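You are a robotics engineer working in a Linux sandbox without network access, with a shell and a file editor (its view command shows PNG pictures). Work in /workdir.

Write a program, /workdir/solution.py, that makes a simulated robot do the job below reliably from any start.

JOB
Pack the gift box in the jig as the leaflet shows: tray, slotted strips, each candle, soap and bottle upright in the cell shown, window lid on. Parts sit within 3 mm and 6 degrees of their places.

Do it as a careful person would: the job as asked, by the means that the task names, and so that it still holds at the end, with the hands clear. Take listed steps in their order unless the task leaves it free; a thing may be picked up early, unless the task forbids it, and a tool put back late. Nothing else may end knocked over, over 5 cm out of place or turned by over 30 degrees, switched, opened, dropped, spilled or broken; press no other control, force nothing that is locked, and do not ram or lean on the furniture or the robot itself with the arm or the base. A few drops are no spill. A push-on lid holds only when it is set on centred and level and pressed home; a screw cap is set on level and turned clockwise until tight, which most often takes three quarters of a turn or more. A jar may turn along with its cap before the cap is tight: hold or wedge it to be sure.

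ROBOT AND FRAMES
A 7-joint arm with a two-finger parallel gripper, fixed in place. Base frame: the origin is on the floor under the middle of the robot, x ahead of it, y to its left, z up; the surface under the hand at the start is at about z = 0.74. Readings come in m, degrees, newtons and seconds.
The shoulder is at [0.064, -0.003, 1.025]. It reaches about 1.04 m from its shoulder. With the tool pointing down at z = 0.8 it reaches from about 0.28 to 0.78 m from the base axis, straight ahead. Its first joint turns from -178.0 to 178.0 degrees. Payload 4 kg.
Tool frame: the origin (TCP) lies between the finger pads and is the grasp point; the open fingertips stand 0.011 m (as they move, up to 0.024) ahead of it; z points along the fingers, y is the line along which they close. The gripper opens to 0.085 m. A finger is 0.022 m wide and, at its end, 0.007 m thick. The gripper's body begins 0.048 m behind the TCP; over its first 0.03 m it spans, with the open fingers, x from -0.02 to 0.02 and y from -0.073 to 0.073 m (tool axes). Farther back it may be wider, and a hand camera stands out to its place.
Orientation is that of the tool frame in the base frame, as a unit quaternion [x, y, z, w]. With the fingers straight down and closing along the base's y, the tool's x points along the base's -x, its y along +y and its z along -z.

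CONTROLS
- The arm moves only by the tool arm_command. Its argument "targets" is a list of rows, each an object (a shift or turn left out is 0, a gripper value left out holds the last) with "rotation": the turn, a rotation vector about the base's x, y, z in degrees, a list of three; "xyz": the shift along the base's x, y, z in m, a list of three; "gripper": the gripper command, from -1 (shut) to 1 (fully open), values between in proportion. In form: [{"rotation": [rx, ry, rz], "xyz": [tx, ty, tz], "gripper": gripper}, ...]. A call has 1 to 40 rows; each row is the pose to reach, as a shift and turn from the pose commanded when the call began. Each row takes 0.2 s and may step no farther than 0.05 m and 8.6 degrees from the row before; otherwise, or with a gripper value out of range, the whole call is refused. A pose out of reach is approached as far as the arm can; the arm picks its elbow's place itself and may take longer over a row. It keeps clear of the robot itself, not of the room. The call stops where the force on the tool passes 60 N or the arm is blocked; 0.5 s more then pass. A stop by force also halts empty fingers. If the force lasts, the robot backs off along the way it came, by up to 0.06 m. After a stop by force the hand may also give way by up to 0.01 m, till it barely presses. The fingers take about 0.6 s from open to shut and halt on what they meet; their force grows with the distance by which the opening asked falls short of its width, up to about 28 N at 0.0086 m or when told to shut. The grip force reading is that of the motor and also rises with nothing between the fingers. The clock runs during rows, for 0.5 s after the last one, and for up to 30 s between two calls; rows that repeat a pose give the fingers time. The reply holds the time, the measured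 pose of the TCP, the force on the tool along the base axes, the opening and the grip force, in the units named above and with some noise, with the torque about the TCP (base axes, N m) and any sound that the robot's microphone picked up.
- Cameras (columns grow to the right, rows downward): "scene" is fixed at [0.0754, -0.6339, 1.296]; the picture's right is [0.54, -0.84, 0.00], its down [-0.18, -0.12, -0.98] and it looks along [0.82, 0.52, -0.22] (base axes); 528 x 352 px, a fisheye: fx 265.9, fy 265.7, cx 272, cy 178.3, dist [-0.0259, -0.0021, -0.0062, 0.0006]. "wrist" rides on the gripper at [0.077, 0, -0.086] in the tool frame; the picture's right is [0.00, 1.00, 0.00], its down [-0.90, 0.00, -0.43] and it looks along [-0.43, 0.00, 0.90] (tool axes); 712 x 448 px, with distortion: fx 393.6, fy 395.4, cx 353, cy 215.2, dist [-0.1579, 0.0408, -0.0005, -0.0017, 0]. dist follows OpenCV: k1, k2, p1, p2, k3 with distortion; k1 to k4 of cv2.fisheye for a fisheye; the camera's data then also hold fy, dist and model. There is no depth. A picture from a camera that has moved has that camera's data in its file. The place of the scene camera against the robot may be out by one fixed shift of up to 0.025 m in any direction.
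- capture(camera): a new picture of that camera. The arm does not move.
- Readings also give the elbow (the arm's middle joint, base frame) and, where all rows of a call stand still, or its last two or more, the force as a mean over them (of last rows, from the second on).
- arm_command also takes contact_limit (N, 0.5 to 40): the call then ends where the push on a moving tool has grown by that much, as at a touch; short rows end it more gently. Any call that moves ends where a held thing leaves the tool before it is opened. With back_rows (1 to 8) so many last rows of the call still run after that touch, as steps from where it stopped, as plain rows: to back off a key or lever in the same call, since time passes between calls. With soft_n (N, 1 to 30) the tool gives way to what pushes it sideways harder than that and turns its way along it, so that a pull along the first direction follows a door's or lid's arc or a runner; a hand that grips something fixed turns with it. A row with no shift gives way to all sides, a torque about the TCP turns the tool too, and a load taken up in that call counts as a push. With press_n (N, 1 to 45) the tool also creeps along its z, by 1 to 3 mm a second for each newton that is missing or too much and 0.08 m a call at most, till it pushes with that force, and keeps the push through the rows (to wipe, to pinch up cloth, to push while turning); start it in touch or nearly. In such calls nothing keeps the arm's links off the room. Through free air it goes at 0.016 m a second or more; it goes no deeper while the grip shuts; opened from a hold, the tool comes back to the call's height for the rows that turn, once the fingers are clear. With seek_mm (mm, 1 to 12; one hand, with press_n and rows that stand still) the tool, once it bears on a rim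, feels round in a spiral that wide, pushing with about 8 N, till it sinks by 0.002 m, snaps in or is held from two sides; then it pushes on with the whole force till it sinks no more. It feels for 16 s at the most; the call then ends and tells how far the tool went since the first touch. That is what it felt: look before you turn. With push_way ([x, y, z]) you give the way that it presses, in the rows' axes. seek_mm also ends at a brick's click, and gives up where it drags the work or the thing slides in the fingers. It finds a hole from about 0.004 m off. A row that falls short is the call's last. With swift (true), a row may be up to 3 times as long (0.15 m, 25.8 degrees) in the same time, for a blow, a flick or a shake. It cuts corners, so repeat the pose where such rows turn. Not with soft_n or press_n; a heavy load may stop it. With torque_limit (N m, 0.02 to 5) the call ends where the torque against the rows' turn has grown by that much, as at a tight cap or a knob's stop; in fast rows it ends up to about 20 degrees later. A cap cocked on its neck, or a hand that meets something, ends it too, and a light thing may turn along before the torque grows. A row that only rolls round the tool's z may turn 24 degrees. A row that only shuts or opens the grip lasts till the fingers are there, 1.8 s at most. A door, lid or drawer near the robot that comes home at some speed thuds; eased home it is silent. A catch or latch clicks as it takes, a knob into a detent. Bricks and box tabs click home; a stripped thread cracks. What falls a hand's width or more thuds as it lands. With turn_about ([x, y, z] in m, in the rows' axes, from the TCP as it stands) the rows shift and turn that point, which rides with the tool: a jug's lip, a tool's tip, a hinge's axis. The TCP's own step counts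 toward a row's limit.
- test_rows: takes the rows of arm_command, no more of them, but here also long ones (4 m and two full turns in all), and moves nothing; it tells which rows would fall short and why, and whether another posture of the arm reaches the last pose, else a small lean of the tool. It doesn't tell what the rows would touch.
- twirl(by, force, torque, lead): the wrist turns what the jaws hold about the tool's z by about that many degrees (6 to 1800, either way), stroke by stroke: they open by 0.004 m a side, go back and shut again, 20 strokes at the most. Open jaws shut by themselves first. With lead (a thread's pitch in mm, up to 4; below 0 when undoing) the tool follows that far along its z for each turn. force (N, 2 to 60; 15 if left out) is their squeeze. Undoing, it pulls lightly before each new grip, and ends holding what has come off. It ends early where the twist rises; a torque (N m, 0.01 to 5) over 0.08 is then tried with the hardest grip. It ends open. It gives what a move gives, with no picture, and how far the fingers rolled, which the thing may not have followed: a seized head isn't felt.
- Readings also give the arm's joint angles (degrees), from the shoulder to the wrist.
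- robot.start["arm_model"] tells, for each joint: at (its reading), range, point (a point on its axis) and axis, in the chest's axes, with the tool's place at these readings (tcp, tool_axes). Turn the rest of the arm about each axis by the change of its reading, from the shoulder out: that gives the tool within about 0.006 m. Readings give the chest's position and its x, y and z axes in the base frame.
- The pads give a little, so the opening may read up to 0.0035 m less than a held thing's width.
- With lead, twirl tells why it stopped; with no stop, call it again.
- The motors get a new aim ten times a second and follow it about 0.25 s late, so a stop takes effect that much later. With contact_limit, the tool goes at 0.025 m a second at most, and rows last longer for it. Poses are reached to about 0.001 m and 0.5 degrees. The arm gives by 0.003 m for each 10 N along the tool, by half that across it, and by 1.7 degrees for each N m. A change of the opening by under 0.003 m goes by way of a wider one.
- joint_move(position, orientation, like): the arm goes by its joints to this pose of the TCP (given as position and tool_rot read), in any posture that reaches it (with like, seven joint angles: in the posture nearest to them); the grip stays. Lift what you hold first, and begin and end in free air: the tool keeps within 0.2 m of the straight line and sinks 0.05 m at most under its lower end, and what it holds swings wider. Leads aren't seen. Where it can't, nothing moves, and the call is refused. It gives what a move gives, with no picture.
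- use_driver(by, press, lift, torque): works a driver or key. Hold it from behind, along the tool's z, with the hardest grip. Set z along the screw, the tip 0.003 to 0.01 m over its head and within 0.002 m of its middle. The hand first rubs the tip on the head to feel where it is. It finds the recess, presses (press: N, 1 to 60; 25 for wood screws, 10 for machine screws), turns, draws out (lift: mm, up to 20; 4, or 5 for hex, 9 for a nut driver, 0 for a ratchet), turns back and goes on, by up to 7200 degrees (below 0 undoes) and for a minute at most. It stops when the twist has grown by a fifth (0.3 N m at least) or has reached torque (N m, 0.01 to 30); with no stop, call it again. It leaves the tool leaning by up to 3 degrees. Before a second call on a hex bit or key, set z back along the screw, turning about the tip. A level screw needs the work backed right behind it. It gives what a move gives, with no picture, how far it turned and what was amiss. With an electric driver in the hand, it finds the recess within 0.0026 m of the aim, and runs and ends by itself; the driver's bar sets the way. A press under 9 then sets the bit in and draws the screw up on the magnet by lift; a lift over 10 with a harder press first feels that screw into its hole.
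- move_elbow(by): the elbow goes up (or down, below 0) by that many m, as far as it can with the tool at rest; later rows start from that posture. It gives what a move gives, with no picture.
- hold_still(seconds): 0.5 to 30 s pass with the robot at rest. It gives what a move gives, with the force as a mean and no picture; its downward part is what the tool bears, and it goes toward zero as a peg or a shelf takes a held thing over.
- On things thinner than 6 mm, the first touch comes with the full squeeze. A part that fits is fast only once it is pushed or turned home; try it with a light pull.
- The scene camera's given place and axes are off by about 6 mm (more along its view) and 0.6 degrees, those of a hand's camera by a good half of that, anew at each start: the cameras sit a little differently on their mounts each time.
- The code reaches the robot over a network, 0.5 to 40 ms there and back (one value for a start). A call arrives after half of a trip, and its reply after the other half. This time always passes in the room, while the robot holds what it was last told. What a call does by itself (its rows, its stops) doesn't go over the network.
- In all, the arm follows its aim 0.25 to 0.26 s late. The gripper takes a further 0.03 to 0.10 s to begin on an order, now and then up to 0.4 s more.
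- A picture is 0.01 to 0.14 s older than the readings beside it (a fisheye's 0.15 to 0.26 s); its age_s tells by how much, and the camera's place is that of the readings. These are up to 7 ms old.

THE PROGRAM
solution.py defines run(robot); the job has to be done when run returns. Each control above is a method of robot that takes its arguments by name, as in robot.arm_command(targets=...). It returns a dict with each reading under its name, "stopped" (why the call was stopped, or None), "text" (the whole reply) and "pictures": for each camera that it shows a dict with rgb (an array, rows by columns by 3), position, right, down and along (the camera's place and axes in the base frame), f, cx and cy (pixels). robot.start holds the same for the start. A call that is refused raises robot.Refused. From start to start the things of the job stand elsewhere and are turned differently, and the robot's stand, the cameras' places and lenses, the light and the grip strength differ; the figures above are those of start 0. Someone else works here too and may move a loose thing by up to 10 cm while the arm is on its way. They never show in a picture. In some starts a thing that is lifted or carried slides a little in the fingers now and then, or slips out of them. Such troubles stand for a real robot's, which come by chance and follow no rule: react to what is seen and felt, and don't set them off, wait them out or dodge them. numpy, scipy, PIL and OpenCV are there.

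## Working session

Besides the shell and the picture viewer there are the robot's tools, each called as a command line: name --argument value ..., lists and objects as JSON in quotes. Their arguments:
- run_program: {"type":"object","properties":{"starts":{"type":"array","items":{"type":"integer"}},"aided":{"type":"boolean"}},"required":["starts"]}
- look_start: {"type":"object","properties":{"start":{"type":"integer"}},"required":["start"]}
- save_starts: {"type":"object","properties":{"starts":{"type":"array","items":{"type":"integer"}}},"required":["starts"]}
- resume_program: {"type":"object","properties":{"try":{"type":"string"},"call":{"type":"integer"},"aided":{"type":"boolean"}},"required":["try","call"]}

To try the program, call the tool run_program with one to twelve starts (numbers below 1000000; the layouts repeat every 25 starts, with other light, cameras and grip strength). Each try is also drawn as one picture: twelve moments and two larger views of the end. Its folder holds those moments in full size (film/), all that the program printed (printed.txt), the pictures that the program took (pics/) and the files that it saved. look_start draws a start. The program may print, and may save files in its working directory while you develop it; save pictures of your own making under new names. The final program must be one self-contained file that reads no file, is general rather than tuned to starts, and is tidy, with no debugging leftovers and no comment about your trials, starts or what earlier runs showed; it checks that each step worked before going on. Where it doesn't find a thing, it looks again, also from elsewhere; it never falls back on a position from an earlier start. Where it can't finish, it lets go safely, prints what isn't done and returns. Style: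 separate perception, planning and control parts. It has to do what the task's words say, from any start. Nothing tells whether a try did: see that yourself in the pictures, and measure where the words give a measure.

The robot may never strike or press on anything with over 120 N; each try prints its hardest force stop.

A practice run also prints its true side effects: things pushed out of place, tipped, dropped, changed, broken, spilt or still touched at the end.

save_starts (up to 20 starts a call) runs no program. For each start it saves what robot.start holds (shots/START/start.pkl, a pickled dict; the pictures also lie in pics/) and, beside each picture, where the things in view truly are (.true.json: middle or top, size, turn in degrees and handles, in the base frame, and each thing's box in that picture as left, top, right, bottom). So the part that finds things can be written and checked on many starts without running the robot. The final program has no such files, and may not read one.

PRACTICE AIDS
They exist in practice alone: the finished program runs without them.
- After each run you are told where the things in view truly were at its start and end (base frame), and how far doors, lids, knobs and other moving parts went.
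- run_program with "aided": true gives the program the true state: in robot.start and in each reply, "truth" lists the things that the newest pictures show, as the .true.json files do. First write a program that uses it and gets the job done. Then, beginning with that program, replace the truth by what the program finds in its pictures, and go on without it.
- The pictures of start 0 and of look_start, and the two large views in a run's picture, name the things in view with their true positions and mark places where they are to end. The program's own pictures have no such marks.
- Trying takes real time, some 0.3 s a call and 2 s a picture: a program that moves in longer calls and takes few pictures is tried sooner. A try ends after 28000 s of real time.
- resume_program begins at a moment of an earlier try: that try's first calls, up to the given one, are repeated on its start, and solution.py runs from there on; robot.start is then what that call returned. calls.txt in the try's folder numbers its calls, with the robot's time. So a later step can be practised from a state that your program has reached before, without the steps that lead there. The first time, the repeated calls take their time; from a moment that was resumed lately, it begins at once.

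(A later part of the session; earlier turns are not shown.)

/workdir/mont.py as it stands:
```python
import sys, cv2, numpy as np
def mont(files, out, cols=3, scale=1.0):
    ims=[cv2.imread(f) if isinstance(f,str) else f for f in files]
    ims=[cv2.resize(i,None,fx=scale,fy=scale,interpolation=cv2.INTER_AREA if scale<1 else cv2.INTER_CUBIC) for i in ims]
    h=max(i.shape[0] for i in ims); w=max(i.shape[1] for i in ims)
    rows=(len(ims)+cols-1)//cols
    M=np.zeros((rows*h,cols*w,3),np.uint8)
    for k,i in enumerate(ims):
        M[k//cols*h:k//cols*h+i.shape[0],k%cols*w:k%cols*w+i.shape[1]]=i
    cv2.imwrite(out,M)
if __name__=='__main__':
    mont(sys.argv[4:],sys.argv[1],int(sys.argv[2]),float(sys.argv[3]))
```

```bash
cd /workdir; cat > tr.py <<'E'
import json,pickle,glob,sys
for s in range(25):
    T={}
    for f in glob.glob(f'shots/{s}/pics/*.true.json'):
        for t in json.load(open(f))['things']:
            T[(t['name'],tuple(t.get('centre',t.get('top',[]))))]=t
    d=pickle.load(open(f'shots/{s}/start.pkl','rb'))
    print('==',s,d['position'],d['tool_rot'],d['joint angles'],d['chest position'], d['pictures']['scene']['position'])
    for k,t in sorted(T.items()):
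        if t['name'] in('green candle','oil bottle','pink soap') and t['tilt']==0: continue
        if t['name']=='short strip': continue
        print('  ',t['name'],t.get('centre'),t['size'],t['yaw'],t['tilt'],t['foot_top_z'])
    print('  counts',{n:sum(k[0]==n for k in T) for n in set(k[0] for k in T)})
E
python3 tr.py
```

```text
== 0 [0.3495, 0.3505, 1.0657] [0.0, 1.0, 0.001, 0.0] [50.4, 19.9, 0.2, 78.4, -0.1, 81.7, 129.8] [-0.0, -0.0001, 1.0247] [ 0.0754 -0.6339  1.296 ]
   green candle [0.361, -0.231, 0.769] [0.038, 0.038, 0.052] -121.0 12 [0.738, 0.799]
   green candle [0.552, -0.036, 0.77] [0.038, 0.038, 0.052] 55.0 16 [0.738, 0.802]
   kraft tray [0.694, -0.23, 0.766] [0.227, 0.168, 0.04] -82.0 0 [0.746, 0.786]
   long strip [0.505, 0.479, 0.762] [0.214, 0.003, 0.036] -92.0 0 [0.744, 0.78]
   long strip [0.538, 0.478, 0.762] [0.214, 0.003, 0.036] -92.0 0 [0.744, 0.78]
   pink soap [0.738, -0.001, 0.759] [0.038, 0.038, 0.054] 179.0 90 [0.736, 0.782]
  counts {'oil bottle': 3, 'short strip': 3, 'long strip': 2, 'kraft tray': 1, 'green candle': 4, 'pink soap': 3}
== 1 [0.3569, 0.2896, 1.0751] [0.001, 1.0, 0.001, 0.0] [41.3, 14.4, -3.7, 84.4, 0.9, 81.2, 134.9] [0.0001, 0.0002, 1.0247] [ 0.3875 -0.6314  1.2816]
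   green candle [0.373, -0.169, 0.769] [0.038, 0.038, 0.052] -96.0 12 [0.739, 0.799]
   kraft tray [0.678, -0.136, 0.766] [0.227, 0.168, 0.04] -90.0 0 [0.746, 0.786]
   long strip [0.5, 0.484, 0.762] [0.214, 0.003, 0.036] -88.0 0 [0.744, 0.78]
   long strip [0.533, 0.485, 0.762] [0.214, 0.003, 0.036] -88.0 0 [0.744, 0.78]
   oil bottle [0.615, -0.293, 0.773] [0.038, 0.038, 0.06] -20.0 12 [0.739, 0.807]
  counts {'oil bottle': 3, 'short strip': 3, 'long strip': 2, 'kraft tray': 1, 'green candle': 4, 'pink soap': 3}
== 2 [0.3224, 0.3188, 1.0359] [0.0, 1.0, 0.0, 0.0] [45.3, 15.5, -6.6, 90.4, 1.8, 74.3, 127.8] [-0.0001, 0.0, 1.0249] [0.4213 0.4951 1.2811]
   kraft tray [0.768, -0.137, 0.766] [0.227, 0.168, 0.04] -90.0 0 [0.746, 0.786]
   long strip [0.602, 0.525, 0.762] [0.214, 0.003, 0.036] -93.0 0 [0.744, 0.78]
   long strip [0.635, 0.523, 0.762] [0.214, 0.003, 0.036] -93.0 0 [0.744, 0.78]
   pink soap [0.504, 0.013, 0.771] [0.038, 0.038, 0.054] -56.0 17 [0.738, 0.805]
  counts {'oil bottle': 3, 'short strip': 3, 'long strip': 2, 'kraft tray': 1, 'green candle': 4, 'pink soap': 3}
== 3 [0.4242, 0.1772, 1.0159] [0.0, 1.0, 0.0, 0.0] [-3.0, 19.3, -39.1, 93.6, 12.7, 71.6, 141.5] [-0.0001, 0.0, 1.0248] [0.3908 0.6271 1.4442]
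   green candle [0.303, 0.138, 0.769] [0.038, 0.038, 0.052] 22.0 12 [0.739, 0.799]
   green candle [0.47, -0.02, 0.77] [0.038, 0.038, 0.052] 128.0 17 [0.739, 0.801]
   kraft tray [0.66, 0.276, 0.766] [0.227, 0.168, 0.04] -26.0 0 [0.746, 0.786]
   long strip [0.033, 0.605, 0.762] [0.214, 0.003, 0.036] -47.0 0 [0.744, 0.78]
   long strip [0.057, 0.628, 0.762] [0.214, 0.003, 0.036] -47.0 0 [0.744, 0.78]
   oil bottle [0.359, 0.241, 0.774] [0.038, 0.038, 0.06] 173.0 15 [0.738, 0.809]
   oil bottle [0.381, 0.059, 0.773] [0.038, 0.038, 0.06] -137.0 12 [0.74, 0.806]
  counts {'oil bottle': 3, 'short strip': 3, 'long strip': 2, 'kraft tray': 1, 'green candle': 4, 'pink soap': 3}
== 4 [0.4399, 0.3191, 1.0535] [0.0, 1.0, 0.0, 0.0] [38.6, 26.0, -2.1, 71.3, 0.9, 82.7, 139.4] [0.0, -0.0, 1.0247] [0.0645 0.6517 1.4356]
   green candle [0.349, 0.233, 0.769] [0.038, 0.038, 0.052] 177.0 12 [0.738, 0.8]
   green candle [0.431, 0.091, 0.77] [0.038, 0.038, 0.052] -132.0 19 [0.739, 0.801]
   kraft tray [0.708, 0.371, 0.766] [0.227, 0.168, 0.04] -132.0 3 [0.74, 0.792]
   long strip [0.078, 0.639, 0.762] [0.214, 0.003, 0.036] -41.0 0 [0.744, 0.78]
   long strip [0.1, 0.664, 0.762] [0.214, 0.003, 0.036] -41.0 0 [0.744, 0.78]
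   oil bottle [0.703, 0.148, 0.773] [0.038, 0.038, 0.06] -149.0 13 [0.739, 0.807]
  counts {'oil bottle': 3, 'short strip': 3, 'long strip': 2, 'kraft tray': 1, 'green candle': 4, 'pink soap': 3}
== 5 [0.4982, -0.0461, 1.0022] [0.0, 1.0, 0.0, 0.001] [27.4, 24.7, 49.5, 91.2, -19.4, 73.1, -154.7] [0.0002, 0.0, 1.0248] [0.0662 0.5038 1.4369]
   kraft tray [0.677, 0.334, 0.766] [0.227, 0.168, 0.04] -46.0 0 [0.746, 0.786]
   long strip [0.103, 0.681, 0.762] [0.214, 0.003, 0.036] -51.0 0 [0.744, 0.78]
   long strip [0.129, 0.701, 0.762] [0.214, 0.003, 0.036] -51.0 0 [0.744, 0.78]
   oil bottle [0.434, 0.152, 0.774] [0.038, 0.038, 0.06] -158.0 17 [0.738, 0.81]
   oil bottle [0.611, 0.065, 0.774] [0.038, 0.038, 0.06] -167.0 20 [0.737, 0.812]
  counts {'oil bottle': 3, 'short strip': 3, 'long strip': 2, 'kraft tray': 1, 'green candle': 4, 'pink soap': 3}
== 6 [0.3634, 0.2806, 1.0768] [0.0, 1.0, 0.0, 0.0] [36.7, 14.4, -7.8, 84.3, 2.0, 81.5, 135.5] [0.0001, -0.0, 1.025] [ 0.3856 -0.4892  1.4378]
   kraft tray [0.605, 0.269, 0.766] [0.227, 0.168, 0.04] -45.0 0 [0.746, 0.786]
   long strip [0.046, 0.593, 0.762] [0.214, 0.003, 0.036] -44.0 0 [0.744, 0.78]
   long strip [0.069, 0.617, 0.762] [0.214, 0.003, 0.036] -44.0 0 [0.744, 0.78]
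   pink soap [0.466, 0.346, 0.771] [0.038, 0.038, 0.054] 131.0 15 [0.739, 0.802]
  counts {'oil bottle': 3, 'short strip': 3, 'long strip': 2, 'kraft tray': 1, 'green candle': 4, 'pink soap': 3}
== 7 [0.34, 0.3097, 1.065] [0.001, 1.0, 0.0, 0.0] [47.7, 14.9, 0.1, 85.5, -0.1, 79.6, 132.3] [0.0001, 0.0, 1.0248] [ 0.4246 -0.4878  1.2887]
   green candle [0.632, -0.24, 0.769] [0.038, 0.038, 0.052] 95.0 14 [0.739, 0.799]
   kraft tray [0.668, -0.087, 0.766] [0.227, 0.168, 0.04] -90.0 0 [0.746, 0.786]
   long strip [0.502, 0.558, 0.762] [0.214, 0.003, 0.036] -90.0 0 [0.744, 0.78]
   long strip [0.535, 0.558, 0.762] [0.214, 0.003, 0.036] -90.0 0 [0.744, 0.78]
  counts {'oil bottle': 3, 'short strip': 3, 'long strip': 2, 'kraft tray': 1, 'green candle': 4, 'pink soap': 3}
== 8 [0.4812, -0.0124, 1.0786] [0.0, 1.0, 0.0, 0.0] [-45.0, 30.4, -72.6, 81.2, 28.9, 88.9, 154.3] [0.0, -0.0001, 1.025] [0.0476 0.4958 1.2723]
   green candle [0.307, 0.203, 0.769] [0.038, 0.038, 0.052] -176.0 12 [0.738, 0.8]
   kraft tray [0.598, 0.348, 0.766] [0.227, 0.168, 0.04] -44.0 0 [0.746, 0.786]
   long strip [0.034, 0.68, 0.762] [0.214, 0.003, 0.036] -42.0 0 [0.744, 0.78]
   long strip [0.056, 0.704, 0.762] [0.214, 0.003, 0.036] -42.0 0 [0.744, 0.78]
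  counts {'oil bottle': 3, 'short strip': 3, 'long strip': 2, 'kraft tray': 1, 'green candle': 4, 'pink soap': 3}
== 9 [0.2324, 0.3966, 1.0783] [0.0, 1.0, 0.0, 0.0] [63.6, 16.8, -3.8, 80.5, 1.1, 82.7, 112.6] [0.0002, 0.0, 1.0248] [ 0.4154 -0.4821  1.4429]
   kraft tray [0.64, 0.305, 0.766] [0.227, 0.168, 0.04] -45.0 0 [0.746, 0.786]
   long strip [0.065, 0.639, 0.762] [0.214, 0.003, 0.036] -47.0 0 [0.744, 0.78]
   long strip [0.089, 0.661, 0.762] [0.214, 0.003, 0.036] -47.0 0 [0.744, 0.78]
   oil bottle [0.468, 0.049, 0.774] [0.038, 0.038, 0.06] 55.0 16 [0.739, 0.809]
   pink soap [0.317, 0.192, 0.77] [0.038, 0.038, 0.054] -113.0 11 [0.738, 0.801]
  counts {'oil bottle': 3, 'short strip': 3, 'long strip': 2, 'kraft tray': 1, 'green candle': 4, 'pink soap': 3}
== 10 [0.4533, 0.0757, 1.0778] [0.0, 1.0, 0.0, 0.0] [-33.3, 23.7, -65.7, 85.1, 21.6, 85.0, 147.6] [-0.0002, 0.0002, 1.0248] [0.0653 0.6595 1.4377]
   green candle [0.481, 0.03, 0.769] [0.038, 0.038, 0.052] 52.0 10 [0.739, 0.798]
   kraft tray [0.669, 0.281, 0.766] [0.227, 0.168, 0.04] -45.0 0 [0.746, 0.786]
   long strip [0.128, 0.611, 0.762] [0.214, 0.003, 0.036] -41.0 0 [0.744, 0.78]
   long strip [0.149, 0.635, 0.762] [0.214, 0.003, 0.036] -41.0 0 [0.744, 0.78]
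  counts {'oil bottle': 3, 'short strip': 3, 'long strip': 2, 'kraft tray': 1, 'green candle': 4, 'pink soap': 3}
== 11 [0.4077, -0.2127, 1.0899] [0.0, 1.0, 0.0, 0.0] [-5.6, 14.0, 34.4, 84.3, -7.9, 84.1, -140.1] [0.0, -0.0, 1.025] [0.408  0.5023 1.2732]
   green candle [0.364, 0.006, 0.769] [0.038, 0.038, 0.052] 165.0 13 [0.739, 0.8]
   kraft tray [0.692, -0.156, 0.766] [0.227, 0.168, 0.04] 77.0 0 [0.746, 0.786]
   long strip [0.502, 0.558, 0.762] [0.214, 0.003, 0.036] -90.0 0 [0.744, 0.78]
   long strip [0.535, 0.558, 0.762] [0.214, 0.003, 0.036] -90.0 0 [0.744, 0.78]
  counts {'oil bottle': 3, 'short strip': 3, 'long strip': 2, 'kraft tray': 1, 'green candle': 4, 'pink soap': 3}
== 12 [0.4867, 0.3114, 0.985] [0.0, 1.0, 0.0, 0.0] [29.5, 33.1, -11.5, 73.0, 6.5, 74.5, 139.1] [-0.0, 0.0, 1.025] [0.0654 0.6513 1.4357]
   kraft tray [0.666, 0.422, 0.766] [0.227, 0.168, 0.04] -43.0 0 [0.746, 0.786]
   long strip [0.1, 0.744, 0.762] [0.214, 0.003, 0.036] -47.0 0 [0.744, 0.78]
   long strip [0.124, 0.766, 0.762] [0.214, 0.003, 0.036] -47.0 0 [0.744, 0.78]
  counts {'oil bottle': 3, 'short strip': 3, 'long strip': 2, 'kraft tray': 1, 'green candle': 4, 'pink soap': 3}
== 13 [0.2984, 0.3966, 1.0172] [0.0, 1.0, 0.0, 0.0] [58.0, 22.4, -1.2, 83.6, 0.5, 73.9, 120.8] [0.0001, 0.0, 1.0248] [0.3863 0.4837 1.4405]
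   green candle [0.526, 0.065, 0.77] [0.038, 0.038, 0.052] 144.0 18 [0.739, 0.801]
   kraft tray [0.675, 0.34, 0.766] [0.227, 0.168, 0.04] -45.0 0 [0.746, 0.786]
   long strip [0.098, 0.695, 0.762] [0.214, 0.003, 0.036] -45.0 0 [0.744, 0.78]
   long strip [0.122, 0.718, 0.762] [0.214, 0.003, 0.036] -45.0 0 [0.744, 0.78]
   oil bottle [0.47, 0.11, 0.773] [0.038, 0.038, 0.06] 143.0 12 [0.739, 0.807]
  counts {'oil bottle': 3, 'short strip': 3, 'long strip': 2, 'kraft tray': 1, 'green candle': 4, 'pink soap': 3}
== 14 [0.5109, 0.0371, 1.0277] [0.0, 1.0, 0.0, 0.0] [-33.7, 35.4, -67.3, 82.8, 32.5, 83.2, 146.5] [0.0001, 0.0, 1.0247] [ 0.0451 -0.6273  1.4424]
   kraft tray [0.789, -0.192, 0.766] [0.227, 0.168, 0.04] 151.0 0 [0.746, 0.786]
   long strip [0.549, 0.517, 0.762] [0.214, 0.003, 0.036] -93.0 0 [0.744, 0.78]
   long strip [0.582, 0.515, 0.762] [0.214, 0.003, 0.036] -93.0 0 [0.744, 0.78]
  counts {'oil bottle': 3, 'short strip': 3, 'long strip': 2, 'kraft tray': 1, 'green candle': 4, 'pink soap': 3}
== 15 [0.543, 0.0146, 1.0117] [0.001, 1.0, 0.0, 0.0] [-28.0, 34.4, -52.2, 78.8, 27.0, 79.7, 156.0] [-0.0, -0.0001, 1.0249] [0.405  0.6369 1.4353]
   green candle [0.656, 0.067, 0.769] [0.038, 0.038, 0.052] 90.0 13 [0.74, 0.799]
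   kraft tray [0.767, -0.15, 0.766] [0.227, 0.168, 0.04] -101.0 0 [0.746, 0.786]
   long strip [0.566, 0.559, 0.762] [0.214, 0.003, 0.036] -90.0 0 [0.744, 0.78]
   long strip [0.599, 0.559, 0.762] [0.214, 0.003, 0.036] -90.0 0 [0.744, 0.78]
   pink soap [0.6, 0.068, 0.77] [0.038, 0.038, 0.054] -175.0 13 [0.739, 0.801]
   pink soap [0.724, 0.064, 0.771] [0.038, 0.038, 0.054] 37.0 16 [0.738, 0.804]
  counts {'oil bottle': 3, 'short strip': 3, 'long strip': 2, 'kraft tray': 1, 'green candle': 4, 'pink soap': 3}
== 16 [0.2259, 0.4004, 1.0281] [0.0, 1.0, 0.0, 0.0] [66.5, 18.2, -1.1, 87.8, 0.4, 73.9, 112.3] [-0.0001, 0.0001, 1.0245] [0.389  0.6288 1.4433]
   green candle [0.532, -0.085, 0.769] [0.038, 0.038, 0.052] 171.0 13 [0.74, 0.799]
   kraft tray [0.715, 0.217, 0.766] [0.227, 0.168, 0.04] -130.0 0 [0.746, 0.786]
   long strip [0.057, 0.589, 0.762] [0.214, 0.003, 0.036] -44.0 0 [0.744, 0.78]
   long strip [0.08, 0.613, 0.762] [0.214, 0.003, 0.036] -44.0 0 [0.744, 0.78]
  counts {'oil bottle': 3, 'short strip': 3, 'long strip': 2, 'kraft tray': 1, 'green candle': 4, 'pink soap': 3}
== 17 [0.0537, 0.4567, 1.0063] [0.0, 1.0, 0.0, 0.0] [89.1, 22.2, -2.2, 86.2, 0.9, 71.7, 88.6] [0.0001, 0.0, 1.0249] [0.2126 0.6363 1.2762]
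   green candle [0.384, 0.132, 0.769] [0.038, 0.038, 0.052] 15.0 14 [0.738, 0.801]
   kraft tray [0.605, 0.34, 0.766] [0.227, 0.168, 0.04] -45.0 0 [0.746, 0.786]
   long strip [0.037, 0.679, 0.762] [0.214, 0.003, 0.036] -44.0 0 [0.744, 0.78]
   long strip [0.06, 0.702, 0.762] [0.214, 0.003, 0.036] -44.0 0 [0.744, 0.78]
   oil bottle [0.301, 0.213, 0.773] [0.038, 0.038, 0.06] -26.0 13 [0.739, 0.808]
  counts {'oil bottle': 3, 'short strip': 3, 'long strip': 2, 'kraft tray': 1, 'green candle': 4, 'pink soap': 3}
== 18 [0.4781, 0.1593, 1.0398] [0.001, 1.0, 0.001, 0.001] [-8.8, 25.9, -46.0, 82.5, 18.7, 79.3, 142.3] [0.0, 0.0001, 1.0247] [ 0.4014 -0.6192  1.3016]
   kraft tray [0.668, -0.187, 0.766] [0.227, 0.168, 0.04] -90.0 0 [0.746, 0.786]
   long strip [0.501, 0.464, 0.762] [0.214, 0.003, 0.036] -88.0 0 [0.744, 0.78]
   long strip [0.534, 0.466, 0.762] [0.214, 0.003, 0.036] -88.0 0 [0.744, 0.78]
   oil bottle [0.48, -0.032, 0.773] [0.038, 0.038, 0.06] 92.0 13 [0.74, 0.807]
   pink soap [0.586, -0.034, 0.77] [0.038, 0.038, 0.054] -178.0 14 [0.74, 0.801]
  counts {'oil bottle': 3, 'short strip': 3, 'long strip': 2, 'kraft tray': 1, 'green candle': 4, 'pink soap': 3}
== 19 [0.3612, 0.2552, 1.0076] [0.0, 1.0, 0.0, 0.0] [29.1, 14.8, -14.0, 97.1, 3.8, 68.5, 136.0] [0.0001, 0.0001, 1.0248] [0.0664 0.6579 1.2775]
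   kraft tray [0.76, 0.37, 0.766] [0.227, 0.168, 0.04] -132.0 0 [0.746, 0.786]
   long strip [0.11, 0.676, 0.762] [0.214, 0.003, 0.036] -47.0 0 [0.744, 0.78]
   long strip [0.134, 0.698, 0.762] [0.214, 0.003, 0.036] -47.0 0 [0.744, 0.78]
  counts {'oil bottle': 3, 'short strip': 3, 'long strip': 2, 'kraft tray': 1, 'green candle': 4, 'pink soap': 3}
== 20 [0.5434, 0.0101, 1.0084] [0.0, 1.0, 0.0, 0.0] [-28.5, 34.5, -52.0, 79.2, 27.1, 79.1, 156.4] [-0.0001, 0.0, 1.0249] [0.244  0.4955 1.4439]
   kraft tray [0.733, -0.26, 0.766] [0.227, 0.168, 0.04] -92.0 0 [0.746, 0.786]
   long strip [0.505, 0.483, 0.762] [0.214, 0.003, 0.036] -91.0 0 [0.744, 0.78]
   long strip [0.538, 0.483, 0.762] [0.214, 0.003, 0.036] -91.0 0 [0.744, 0.78]
  counts {'oil bottle': 3, 'short strip': 3, 'long strip': 2, 'kraft tray': 1, 'green candle': 4, 'pink soap': 3}
== 21 [0.3663, 0.3158, 1.0538] [0.0, 1.0, 0.0, 0.0] [41.4, 18.5, -6.0, 82.8, 1.9, 78.8, 132.5] [-0.0001, -0.0, 1.0247] [ 0.3842 -0.4842  1.4416]
   kraft tray [0.731, 0.276, 0.766] [0.227, 0.168, 0.04] -29.0 3 [0.74, 0.792]
   long strip [0.078, 0.6, 0.762] [0.214, 0.003, 0.036] -45.0 0 [0.744, 0.78]
   long strip [0.101, 0.624, 0.762] [0.214, 0.003, 0.036] -45.0 0 [0.744, 0.78]
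  counts {'oil bottle': 3, 'short strip': 3, 'long strip': 2, 'kraft tray': 1, 'green candle': 4, 'pink soap': 3}
== 22 [0.4808, 0.2536, 1.0193] [0.0, 1.0, 0.0, 0.0] [15.2, 28.6, -26.0, 76.7, 12.4, 77.5, 138.8] [0.0001, -0.0001, 1.0248] [ 0.3979 -0.4812  1.2785]
   kraft tray [0.735, -0.095, 0.766] [0.227, 0.168, 0.04] -90.0 0 [0.746, 0.786]
   long strip [0.516, 0.591, 0.762] [0.214, 0.003, 0.036] -85.0 0 [0.744, 0.78]
   long strip [0.549, 0.594, 0.762] [0.214, 0.003, 0.036] -85.0 0 [0.744, 0.78]
  counts {'oil bottle': 3, 'short strip': 3, 'long strip': 2, 'kraft tray': 1, 'green candle': 4, 'pink soap': 3}
== 23 [0.406, 0.187, 1.0346] [0.001, 1.0, 0.0, 0.0] [0.3, 16.1, -36.5, 93.2, 9.9, 73.9, 141.5] [0.0001, 0.0001, 1.0249] [0.0708 0.6329 1.4479]
   kraft tray [0.656, -0.096, 0.766] [0.227, 0.168, 0.04] -171.0 0 [0.746, 0.786]
   long strip [0.474, 0.572, 0.762] [0.214, 0.003, 0.036] -92.0 0 [0.744, 0.78]
   long strip [0.507, 0.571, 0.762] [0.214, 0.003, 0.036] -92.0 0 [0.744, 0.78]
  counts {'oil bottle': 3, 'short strip': 3, 'long strip': 2, 'kraft tray': 1, 'green candle': 4, 'pink soap': 3}
== 24 [0.0523, 0.4568, 1.0115] [0.0, 1.0, 0.0, 0.0] [89.3, 22.0, -2.2, 85.5, 0.9, 72.6, 88.4] [-0.0, -0.0001, 1.0248] [0.3908 0.4838 1.2777]
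   green candle [0.59, 0.041, 0.77] [0.038, 0.038, 0.052] 86.0 16 [0.738, 0.802]
   kraft tray [0.675, 0.34, 0.766] [0.227, 0.168, 0.04] -45.0 0 [0.746, 0.786]
   long strip [0.107, 0.695, 0.762] [0.214, 0.003, 0.036] -48.0 0 [0.744, 0.78]
   long strip [0.131, 0.717, 0.762] [0.214, 0.003, 0.036] -48.0 0 [0.744, 0.78]
  counts {'oil bottle': 3, 'short strip': 3, 'long strip': 2, 'kraft tray': 1, 'green candle': 4, 'pink soap': 3}
```

```bash
cd /workdir; cat > solution.py <<'E'
import numpy as np, pickle
from scipy.spatial.transform import Rotation as Rot

def tool(yaw, pitch=0):
    return Rot.from_euler('z', yaw, degrees=True)*Rot.from_euler('y', 180-pitch, degrees=True)

def run(robot):
    print(robot.start.keys())
    out=[]
    def look(p,yaw,pitch):
        try:
            r=robot.joint_move(position=list(p),orientation=list(tool(yaw,pitch).as_quat()))
        except robot.Refused as e:
            print('refused',p,e); return
        print(r['text'])
        c=robot.capture(camera='wrist')
        print(c.keys()); print(c['text'])
        for t in c.get('truth',[]): print(t)
        out.append(c)
    look([0.62,0.17,1.0],0,30)
    look([0.68,0.17,0.97],0,35)
    look([0.70,0.22,0.88],0,35)
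    look([0.70,0.12,0.88],0,35)
    look([0.55,0.15,0.95],0,-10)
    look([0.45,0.48,0.90],0,0)
    look([0.38,0.48,0.85],0,25)
    look([0.68,0.48,0.95],0,-10)
    look([0.60,0.48,0.87],0,20)
    look([0.65,-0.23,0.93],0,-10)
    look([0.60,-0.23,0.87],0,20)
    look([0.42,-0.23,0.90],0,0)
    pickle.dump(out,open('out.pkl','wb'))
E
```

```text
(no output)
```

run_program --starts '[0]' --aided true

```text
start 0: the program ran to its end; ended at 39 s after 23 calls; force stops 0; side effects: none; picture: runs/004_start0/film.png
truly, at the start (base frame, m): kraft tray middle [0.694, -0.23, 0.766], turned -82.0 degrees; long strip middle [0.505, 0.479, 0.762], turned -92.0 degrees; long strip middle [0.538, 0.478, 0.762], turned -92.0 degrees; short strip middle [0.406, 0.482, 0.762], turned -92.0 degrees; short strip middle [0.439, 0.481, 0.762], turned -92.0 degrees; short strip middle [0.472, 0.48, 0.762], turned -92.0 degrees; green candle middle [0.552, -0.036, 0.77], turned 55.0 degrees; oil bottle middle [0.39, -0.304, 0.776], turned -119.0 degrees; pink soap middle [0.499, -0.154, 0.773], turned 57.0 degrees; green candle middle [0.518, -0.381, 0.766], turned -50.0 degrees; oil bottle middle [0.454, -0.22, 0.776], turned -3.0 degrees; pink soap middle [0.397, 0.216, 0.767], turned 58.0 degrees; green candle middle [0.361, -0.231, 0.769], turned -121.0 degrees; oil bottle middle [0.404, -0.378, 0.77], turned 72.0 degrees; pink soap middle [0.738, -0.001, 0.759], turned 179.0 degrees; green candle middle [0.408, -0.152, 0.772], turned -90.0 degrees
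truly, at the end (base frame, m): kraft tray middle [0.694, -0.23, 0.766], turned -82.0 degrees; long strip middle [0.505, 0.479, 0.762], turned -92.0 degrees; long strip middle [0.538, 0.478, 0.762], turned -92.0 degrees; short strip middle [0.406, 0.482, 0.762], turned -92.0 degrees; short strip middle [0.439, 0.481, 0.762], turned -92.0 degrees; short strip middle [0.472, 0.48, 0.762], turned -92.0 degrees; green candle middle [0.552, -0.036, 0.77], turned 55.0 degrees; oil bottle middle [0.39, -0.304, 0.776], turned -119.0 degrees; pink soap middle [0.499, -0.154, 0.773], turned 57.0 degrees; green candle middle [0.518, -0.381, 0.766], turned -50.0 degrees; oil bottle middle [0.454, -0.22, 0.776], turned -3.0 degrees; pink soap middle [0.397, 0.216, 0.767], turned 58.0 degrees; green candle middle [0.361, -0.231, 0.769], turned -121.0 degrees; oil bottle middle [0.404, -0.378, 0.77], turned 72.0 degrees; pink soap middle [0.738, -0.001, 0.759], turned 179.0 degrees; green candle middle [0.408, -0.152, 0.772], turned -90.0 degrees
103.7, -13.8, 52.9, -133.8]
elbow: [0.2421, -0.0569, 1.4015]
chest position: [-0.0, -0.0001, 1.0247]
chest axes: [[1.0, 0.0, 0.0], [0.0, 1.0, 0.0], [0.0, 0.0, 1.0]]
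dict_keys(['stopped', 'text', 'taken', 'truth', 'pictures'])
taken
{'name': 'kraft tray', 'centre': [0.694, -0.23, 0.766], 'size': [0.227, 0.168, 0.04], 'yaw': -82.0, 'tilt': 0, 'foot_top_z': [0.746, 0.786]}
{'name': 'long strip', 'centre': [0.505, 0.479, 0.762], 'size': [0.214, 0.003, 0.036], 'yaw': -92.0, 'tilt': 0, 'foot_top_z': [0.744, 0.78]}
{'name': 'long strip', 'centre': [0.538, 0.478, 0.762], 'size': [0.214, 0.003, 0.036], 'yaw': -92.0, 'tilt': 0, 'foot_top_z': [0.744, 0.78]}
{'name': 'short strip', 'centre': [0.406, 0.482, 0.762], 'size': [0.155, 0.003, 0.036], 'yaw': -92.0, 'tilt': 0, 'foot_top_z': [0.744, 0.78]}
{'name': 'short strip', 'centre': [0.439, 0.481, 0.762], 'size': [0.155, 0.003, 0.036], 'yaw': -92.0, 'tilt': 0, 'foot_top_z': [0.744, 0.78]}
{'name': 'short strip', 'centre': [0.472, 0.48, 0.762], 'size': [0.155, 0.003, 0.036], 'yaw': -92.0, 'tilt': 0, 'foot_top_z': [0.744, 0.78]}
{'name': 'green candle', 'centre': [0.552, -0.036, 0.77], 'size': [0.038, 0.038, 0.052], 'yaw': 55.0, 'tilt': 16, 'foot_top_z': [0.738, 0.802]}
{'name': 'oil bottle', 'centre': [0.39, -0.304, 0.776], 'size': [0.038, 0.038, 0.06], 'yaw': -119.0, 'tilt': 0, 'foot_top_z': [0.746, 0.806]}
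{'name': 'pink soap', 'centre': [0.499, -0.154, 0.773], 'size': [0.038, 0.038, 0.054], 'yaw': 57.0, 'tilt': 0, 'foot_top_z': [0.746, 0.8]}
{'name': 'green candle', 'centre': [0.518, -0.381, 0.766], 'size': [0.038, 0.038, 0.052], 'yaw': -50.0, 'tilt': 0, 'foot_top_z': [0.74, 0.792]}
{'name': 'oil bottle', 'centre': [0.454, -0.22, 0.776], 'size': [0.038, 0.038, 0.06], 'yaw': -3.0, 'tilt': 0, 'foot_top_z': [0.746, 0.806]}
{'name': 'pink soap', 'centre': [0.397, 0.216, 0.767], 'size': [0.038, 0.038, 0.054], 'yaw': 58.0, 'tilt': 0, 'foot_top_z': [0.74, 0.794]}
{'name': 'green candle', 'centre': [0.361, -0.231, 0.769], 'size': [0.038, 0.038, 0.052], 'yaw': -121.0, 'tilt': 12, 'foot_top_z': [0.738, 0.799]}
{'name': 'oil bottle', 'centre': [0.404, -0.378, 0.77], 'size': [0.038, 0.038, 0.06], 'yaw': 72.0, 'tilt': 0, 'foot_top_z': [0.74, 0.8]}
{'name': 'pink soap', 'centre': [0.738, -0.001, 0.759], 'size': [0.038, 0.038, 0.054], 'yaw': 179.0, 'tilt': 90, 'foot_top_z': [0.736, 0.782]}
{'name': 'green candle', 'centre': [0.408, -0.152, 0.772], 'size': [0.038, 0.038, 0.052], 'yaw': -90.0, 'tilt': 0, 'foot_top_z': [0.746, 0.798]}
```

```bash
cd /workdir; ls -R runs/004_start0; cat runs/004_start0/calls.txt; grep -v "^{" runs/004_start0/printed.txt | head -60; grep "^{" runs/004_start0/printed.txt | cut -d, -f1 | sort | uniq -c; python3 mont.py v/a.png 2 1 $(ls runs/004_start0/pics/*wrist.png | head -6)
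```

```text
runs/004_start0:
calls.txt
film
film.png
out.pkl
pics
printed.txt
solution.py

runs/004_start0/film:
00_0s.png
01_6s.png
02_6s.png
03_11s.png
04_11s.png
05_16s.png
06_16s.png
07_33s.png
08_33s.png
09_39s.png
10_39s.png
11_39s.png

runs/004_start0/pics:
000_scene.json
000_scene.png
000_wrist.json
000_wrist.png
002_wrist.json
002_wrist.png
004_wrist.json
004_wrist.png
007_wrist.json
007_wrist.png
009_wrist.json
009_wrist.png
012_wrist.json
012_wrist.png
014_wrist.json
014_wrist.png
017_wrist.json
017_wrist.png
020_wrist.json
020_wrist.png
023_wrist.json
023_wrist.png
025_wrist.json
025_wrist.png
028_wrist.json
028_wrist.png
1 2.9 s joint_move
2 2.9 s capture
3 4.0 s joint_move
4 4.0 s capture
5 5.5 s joint_move
6 5.5 s capture
7 6.8 s joint_move
8 6.8 s capture
9 11.2 s joint_move
10 11.2 s capture
11 13.9 s joint_move
12 13.9 s capture
13 16.3 s joint_move
14 16.3 s capture
15 18.9 s joint_move
16 18.9 s capture
17 32.9 s joint_move
18 32.9 s capture
19 37.0 s joint_move
20 37.0 s capture
21 38.6 s joint_move
22 38.6 s capture
dict_keys(['stopped', 'text', 'time', 'position', 'tool_rot', 'wrist_force', 'moment', 'gripper_width', 'grasp_force', 'joint angles', 'elbow', 'chest position', 'chest axes', 'truth', 'pictures', 'arm_model'])
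time: 2.9
position: [0.6203, 0.1699, 0.9999]
tool_rot: [-0.001, 0.966, 0.0, 0.257]
wrist_force: [-0.3, 0.8, 0.8]
moment: [0.01, -0.02, -0.03]
gripper_width: 0.0853
grasp_force: 0.2
joint angles: [8.8, 24.1, -19.6, 94.3, 32.5, 39.3, 134.0]
elbow: [0.2311, 0.019, 1.4122]
chest position: [-0.0, -0.0001, 1.0247]
chest axes: [[1.0, 0.0, 0.0], [0.0, 1.0, 0.0], [0.0, 0.0, 1.0]]
dict_keys(['stopped', 'text', 'taken', 'truth', 'pictures'])
taken
time: 4.0
position: [0.6797, 0.1695, 0.9696]
tool_rot: [-0.001, 0.955, 0.001, 0.298]
wrist_force: [0.5, -0.3, 0.2]
moment: [0.03, -0.02, -0.02]
gripper_width: 0.0853
grasp_force: 0.1
joint angles: [11.3, 30.6, -14.4, 92.0, 40.0, 30.8, 128.6]
elbow: [0.2649, 0.0373, 1.3889]
chest position: [-0.0, -0.0001, 1.0247]
chest axes: [[1.0, 0.0, 0.0], [0.0, 1.0, 0.0], [0.0, 0.0, 1.0]]
dict_keys(['stopped', 'text', 'taken', 'truth', 'pictures'])
taken
time: 5.5
position: [0.6999, 0.2207, 0.8793]
tool_rot: [-0.001, 0.953, -0.001, 0.302]
wrist_force: [-0.2, -0.3, -0.6]
moment: [0.0, 0.0, 0.02]
gripper_width: 0.0853
grasp_force: 0.0
joint angles: [24.9, 41.2, -0.9, 90.5, 44.5, 21.5, 116.7]
elbow: [0.3142, 0.1087, 1.3431]
chest position: [-0.0, -0.0001, 1.0247]
chest axes: [[1.0, 0.0, 0.0], [0.0, 1.0, 0.0], [0.0, 0.0, 1.0]]
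dict_keys(['stopped', 'text', 'taken', 'truth', 'pictures'])
taken
time: 6.8
position: [0.6999, 0.1199, 0.8797]
tool_rot: [-0.001, 0.953, 0.0, 0.302]
wrist_force: [0.4, -0.9, 0.0]
moment: [0.0, 0.0, 0.02]
gripper_width: 0.0853
grasp_force: 0.0
joint angles: [12.1, 37.8, -3.4, 98.0, 46.8, 14.1, 123.1]
elbow: [0.3139, 0.047, 1.3563]
chest position: [-0.0, -0.0001, 1.0247]
chest axes: [[1.0, -0.0001, 0.0], [0.0001, 1.0, 0.0], [0.0, 0.0, 1.0]]
dict_keys(['stopped', 'text', 'taken', 'truth', 'pictures'])
taken
time: 11.2
position: [0.5507, 0.15, 0.95]
tool_rot: [0.002, 0.996, 0.002, -0.086]
wrist_force: [0.1, 0.3, -0.5]
moment: [-0.01, 0.0, 0.01]
gripper_width: 0.0853
grasp_force: 0.1
     44 {'name': 'green candle'
     11 {'name': 'kraft tray'
     22 {'name': 'long strip'
     33 {'name': 'oil bottle'
     33 {'name': 'pink soap'
     33 {'name': 'short strip'
```

View /workdir/runs/004_start0/film.png

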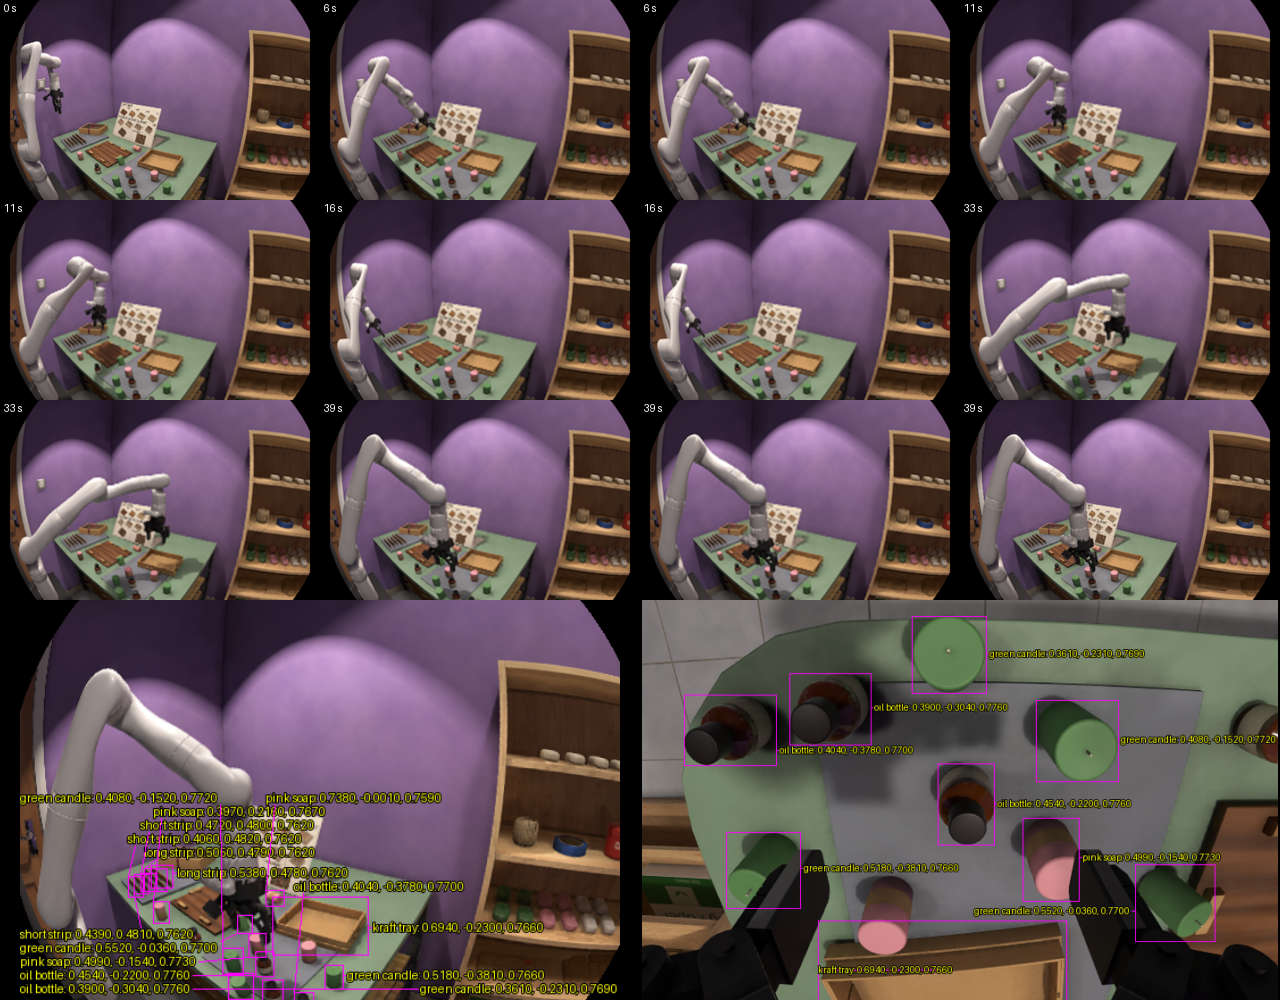

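View /workdir/v/a.png

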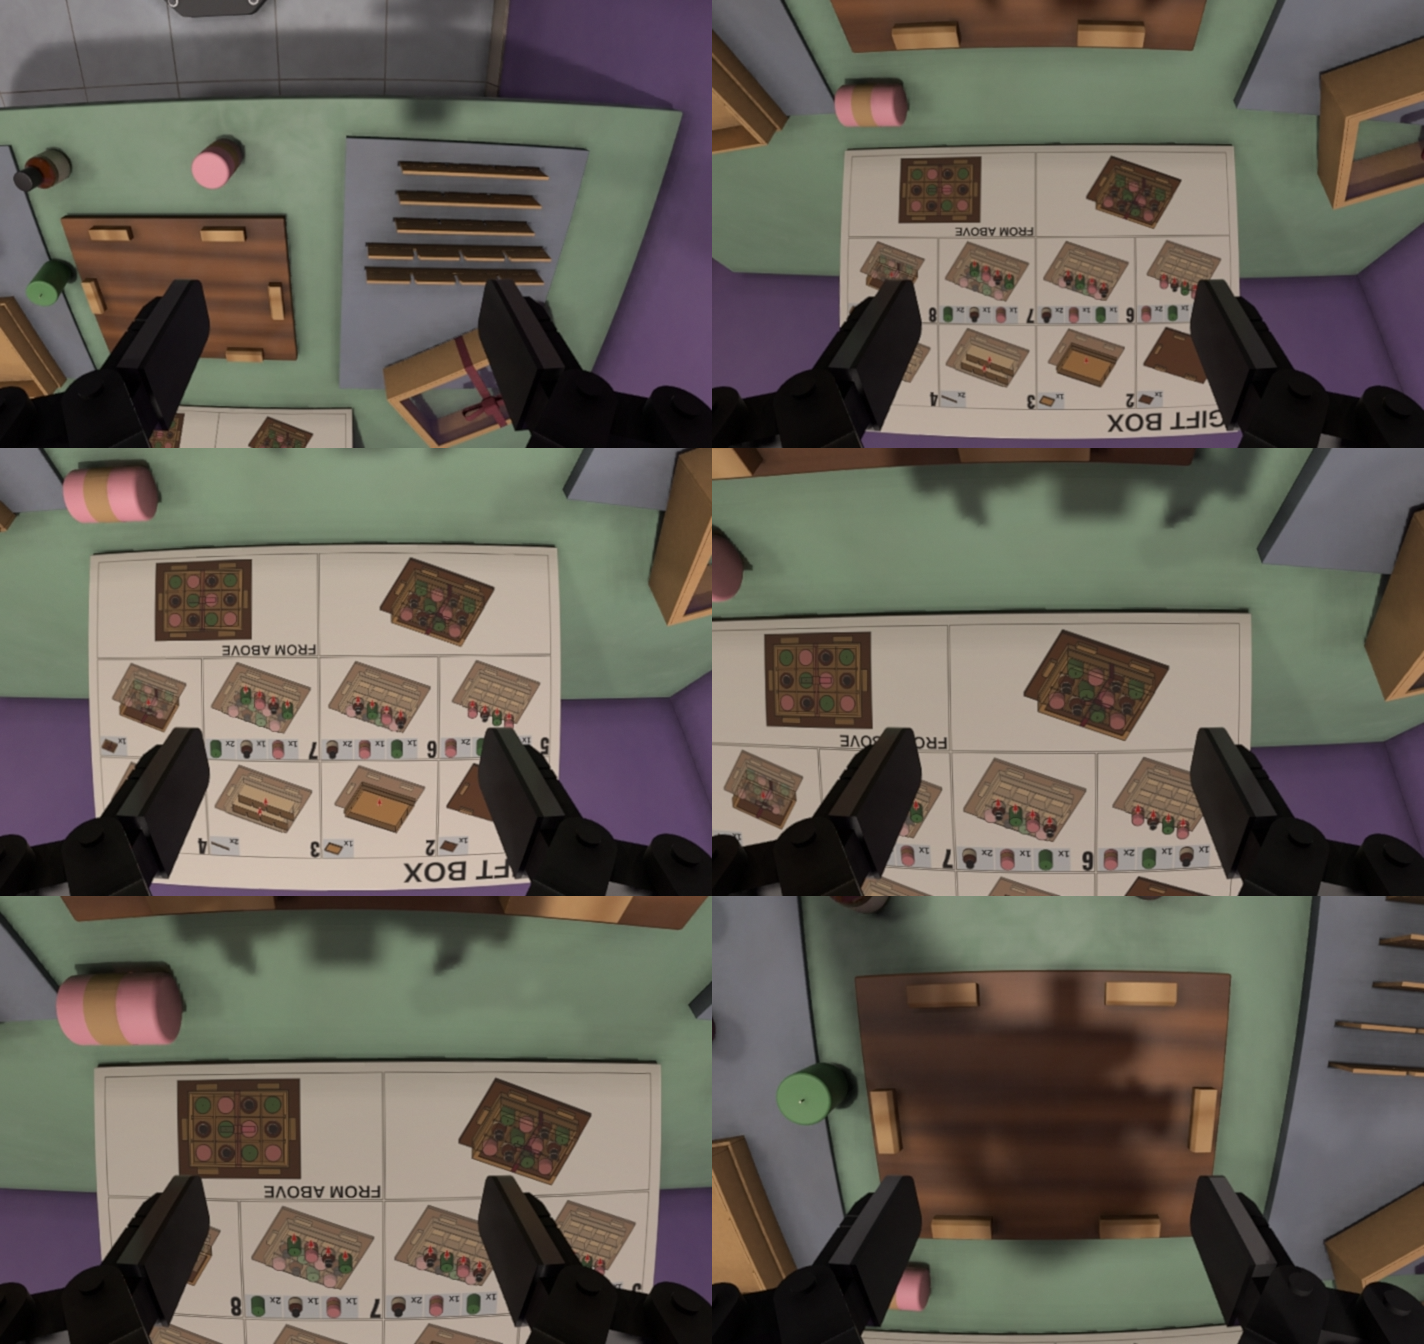

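```bash
cd /workdir; python3 mont.py v/a.png 2 1.3 $(ls runs/004_start0/pics/*wrist.png | tail -6); python3 -c "
import cv2
a=cv2.imread('runs/004_start0/pics/004_wrist.png')[::-1,::-1]
b=cv2.imread('runs/004_start0/pics/009_wrist.png')[::-1,::-1]
a=cv2.resize(a[0:360,130:640],None,fx=3,fy=3,interpolation=cv2.INTER_CUBIC)
b=cv2.resize(b[0:300,40:640],None,fx=2.6,fy=2.6,interpolation=cv2.INTER_CUBIC)
import mont
mont.mont([a,b],'v/b.png',1)
"
```

```text
(no output)
```

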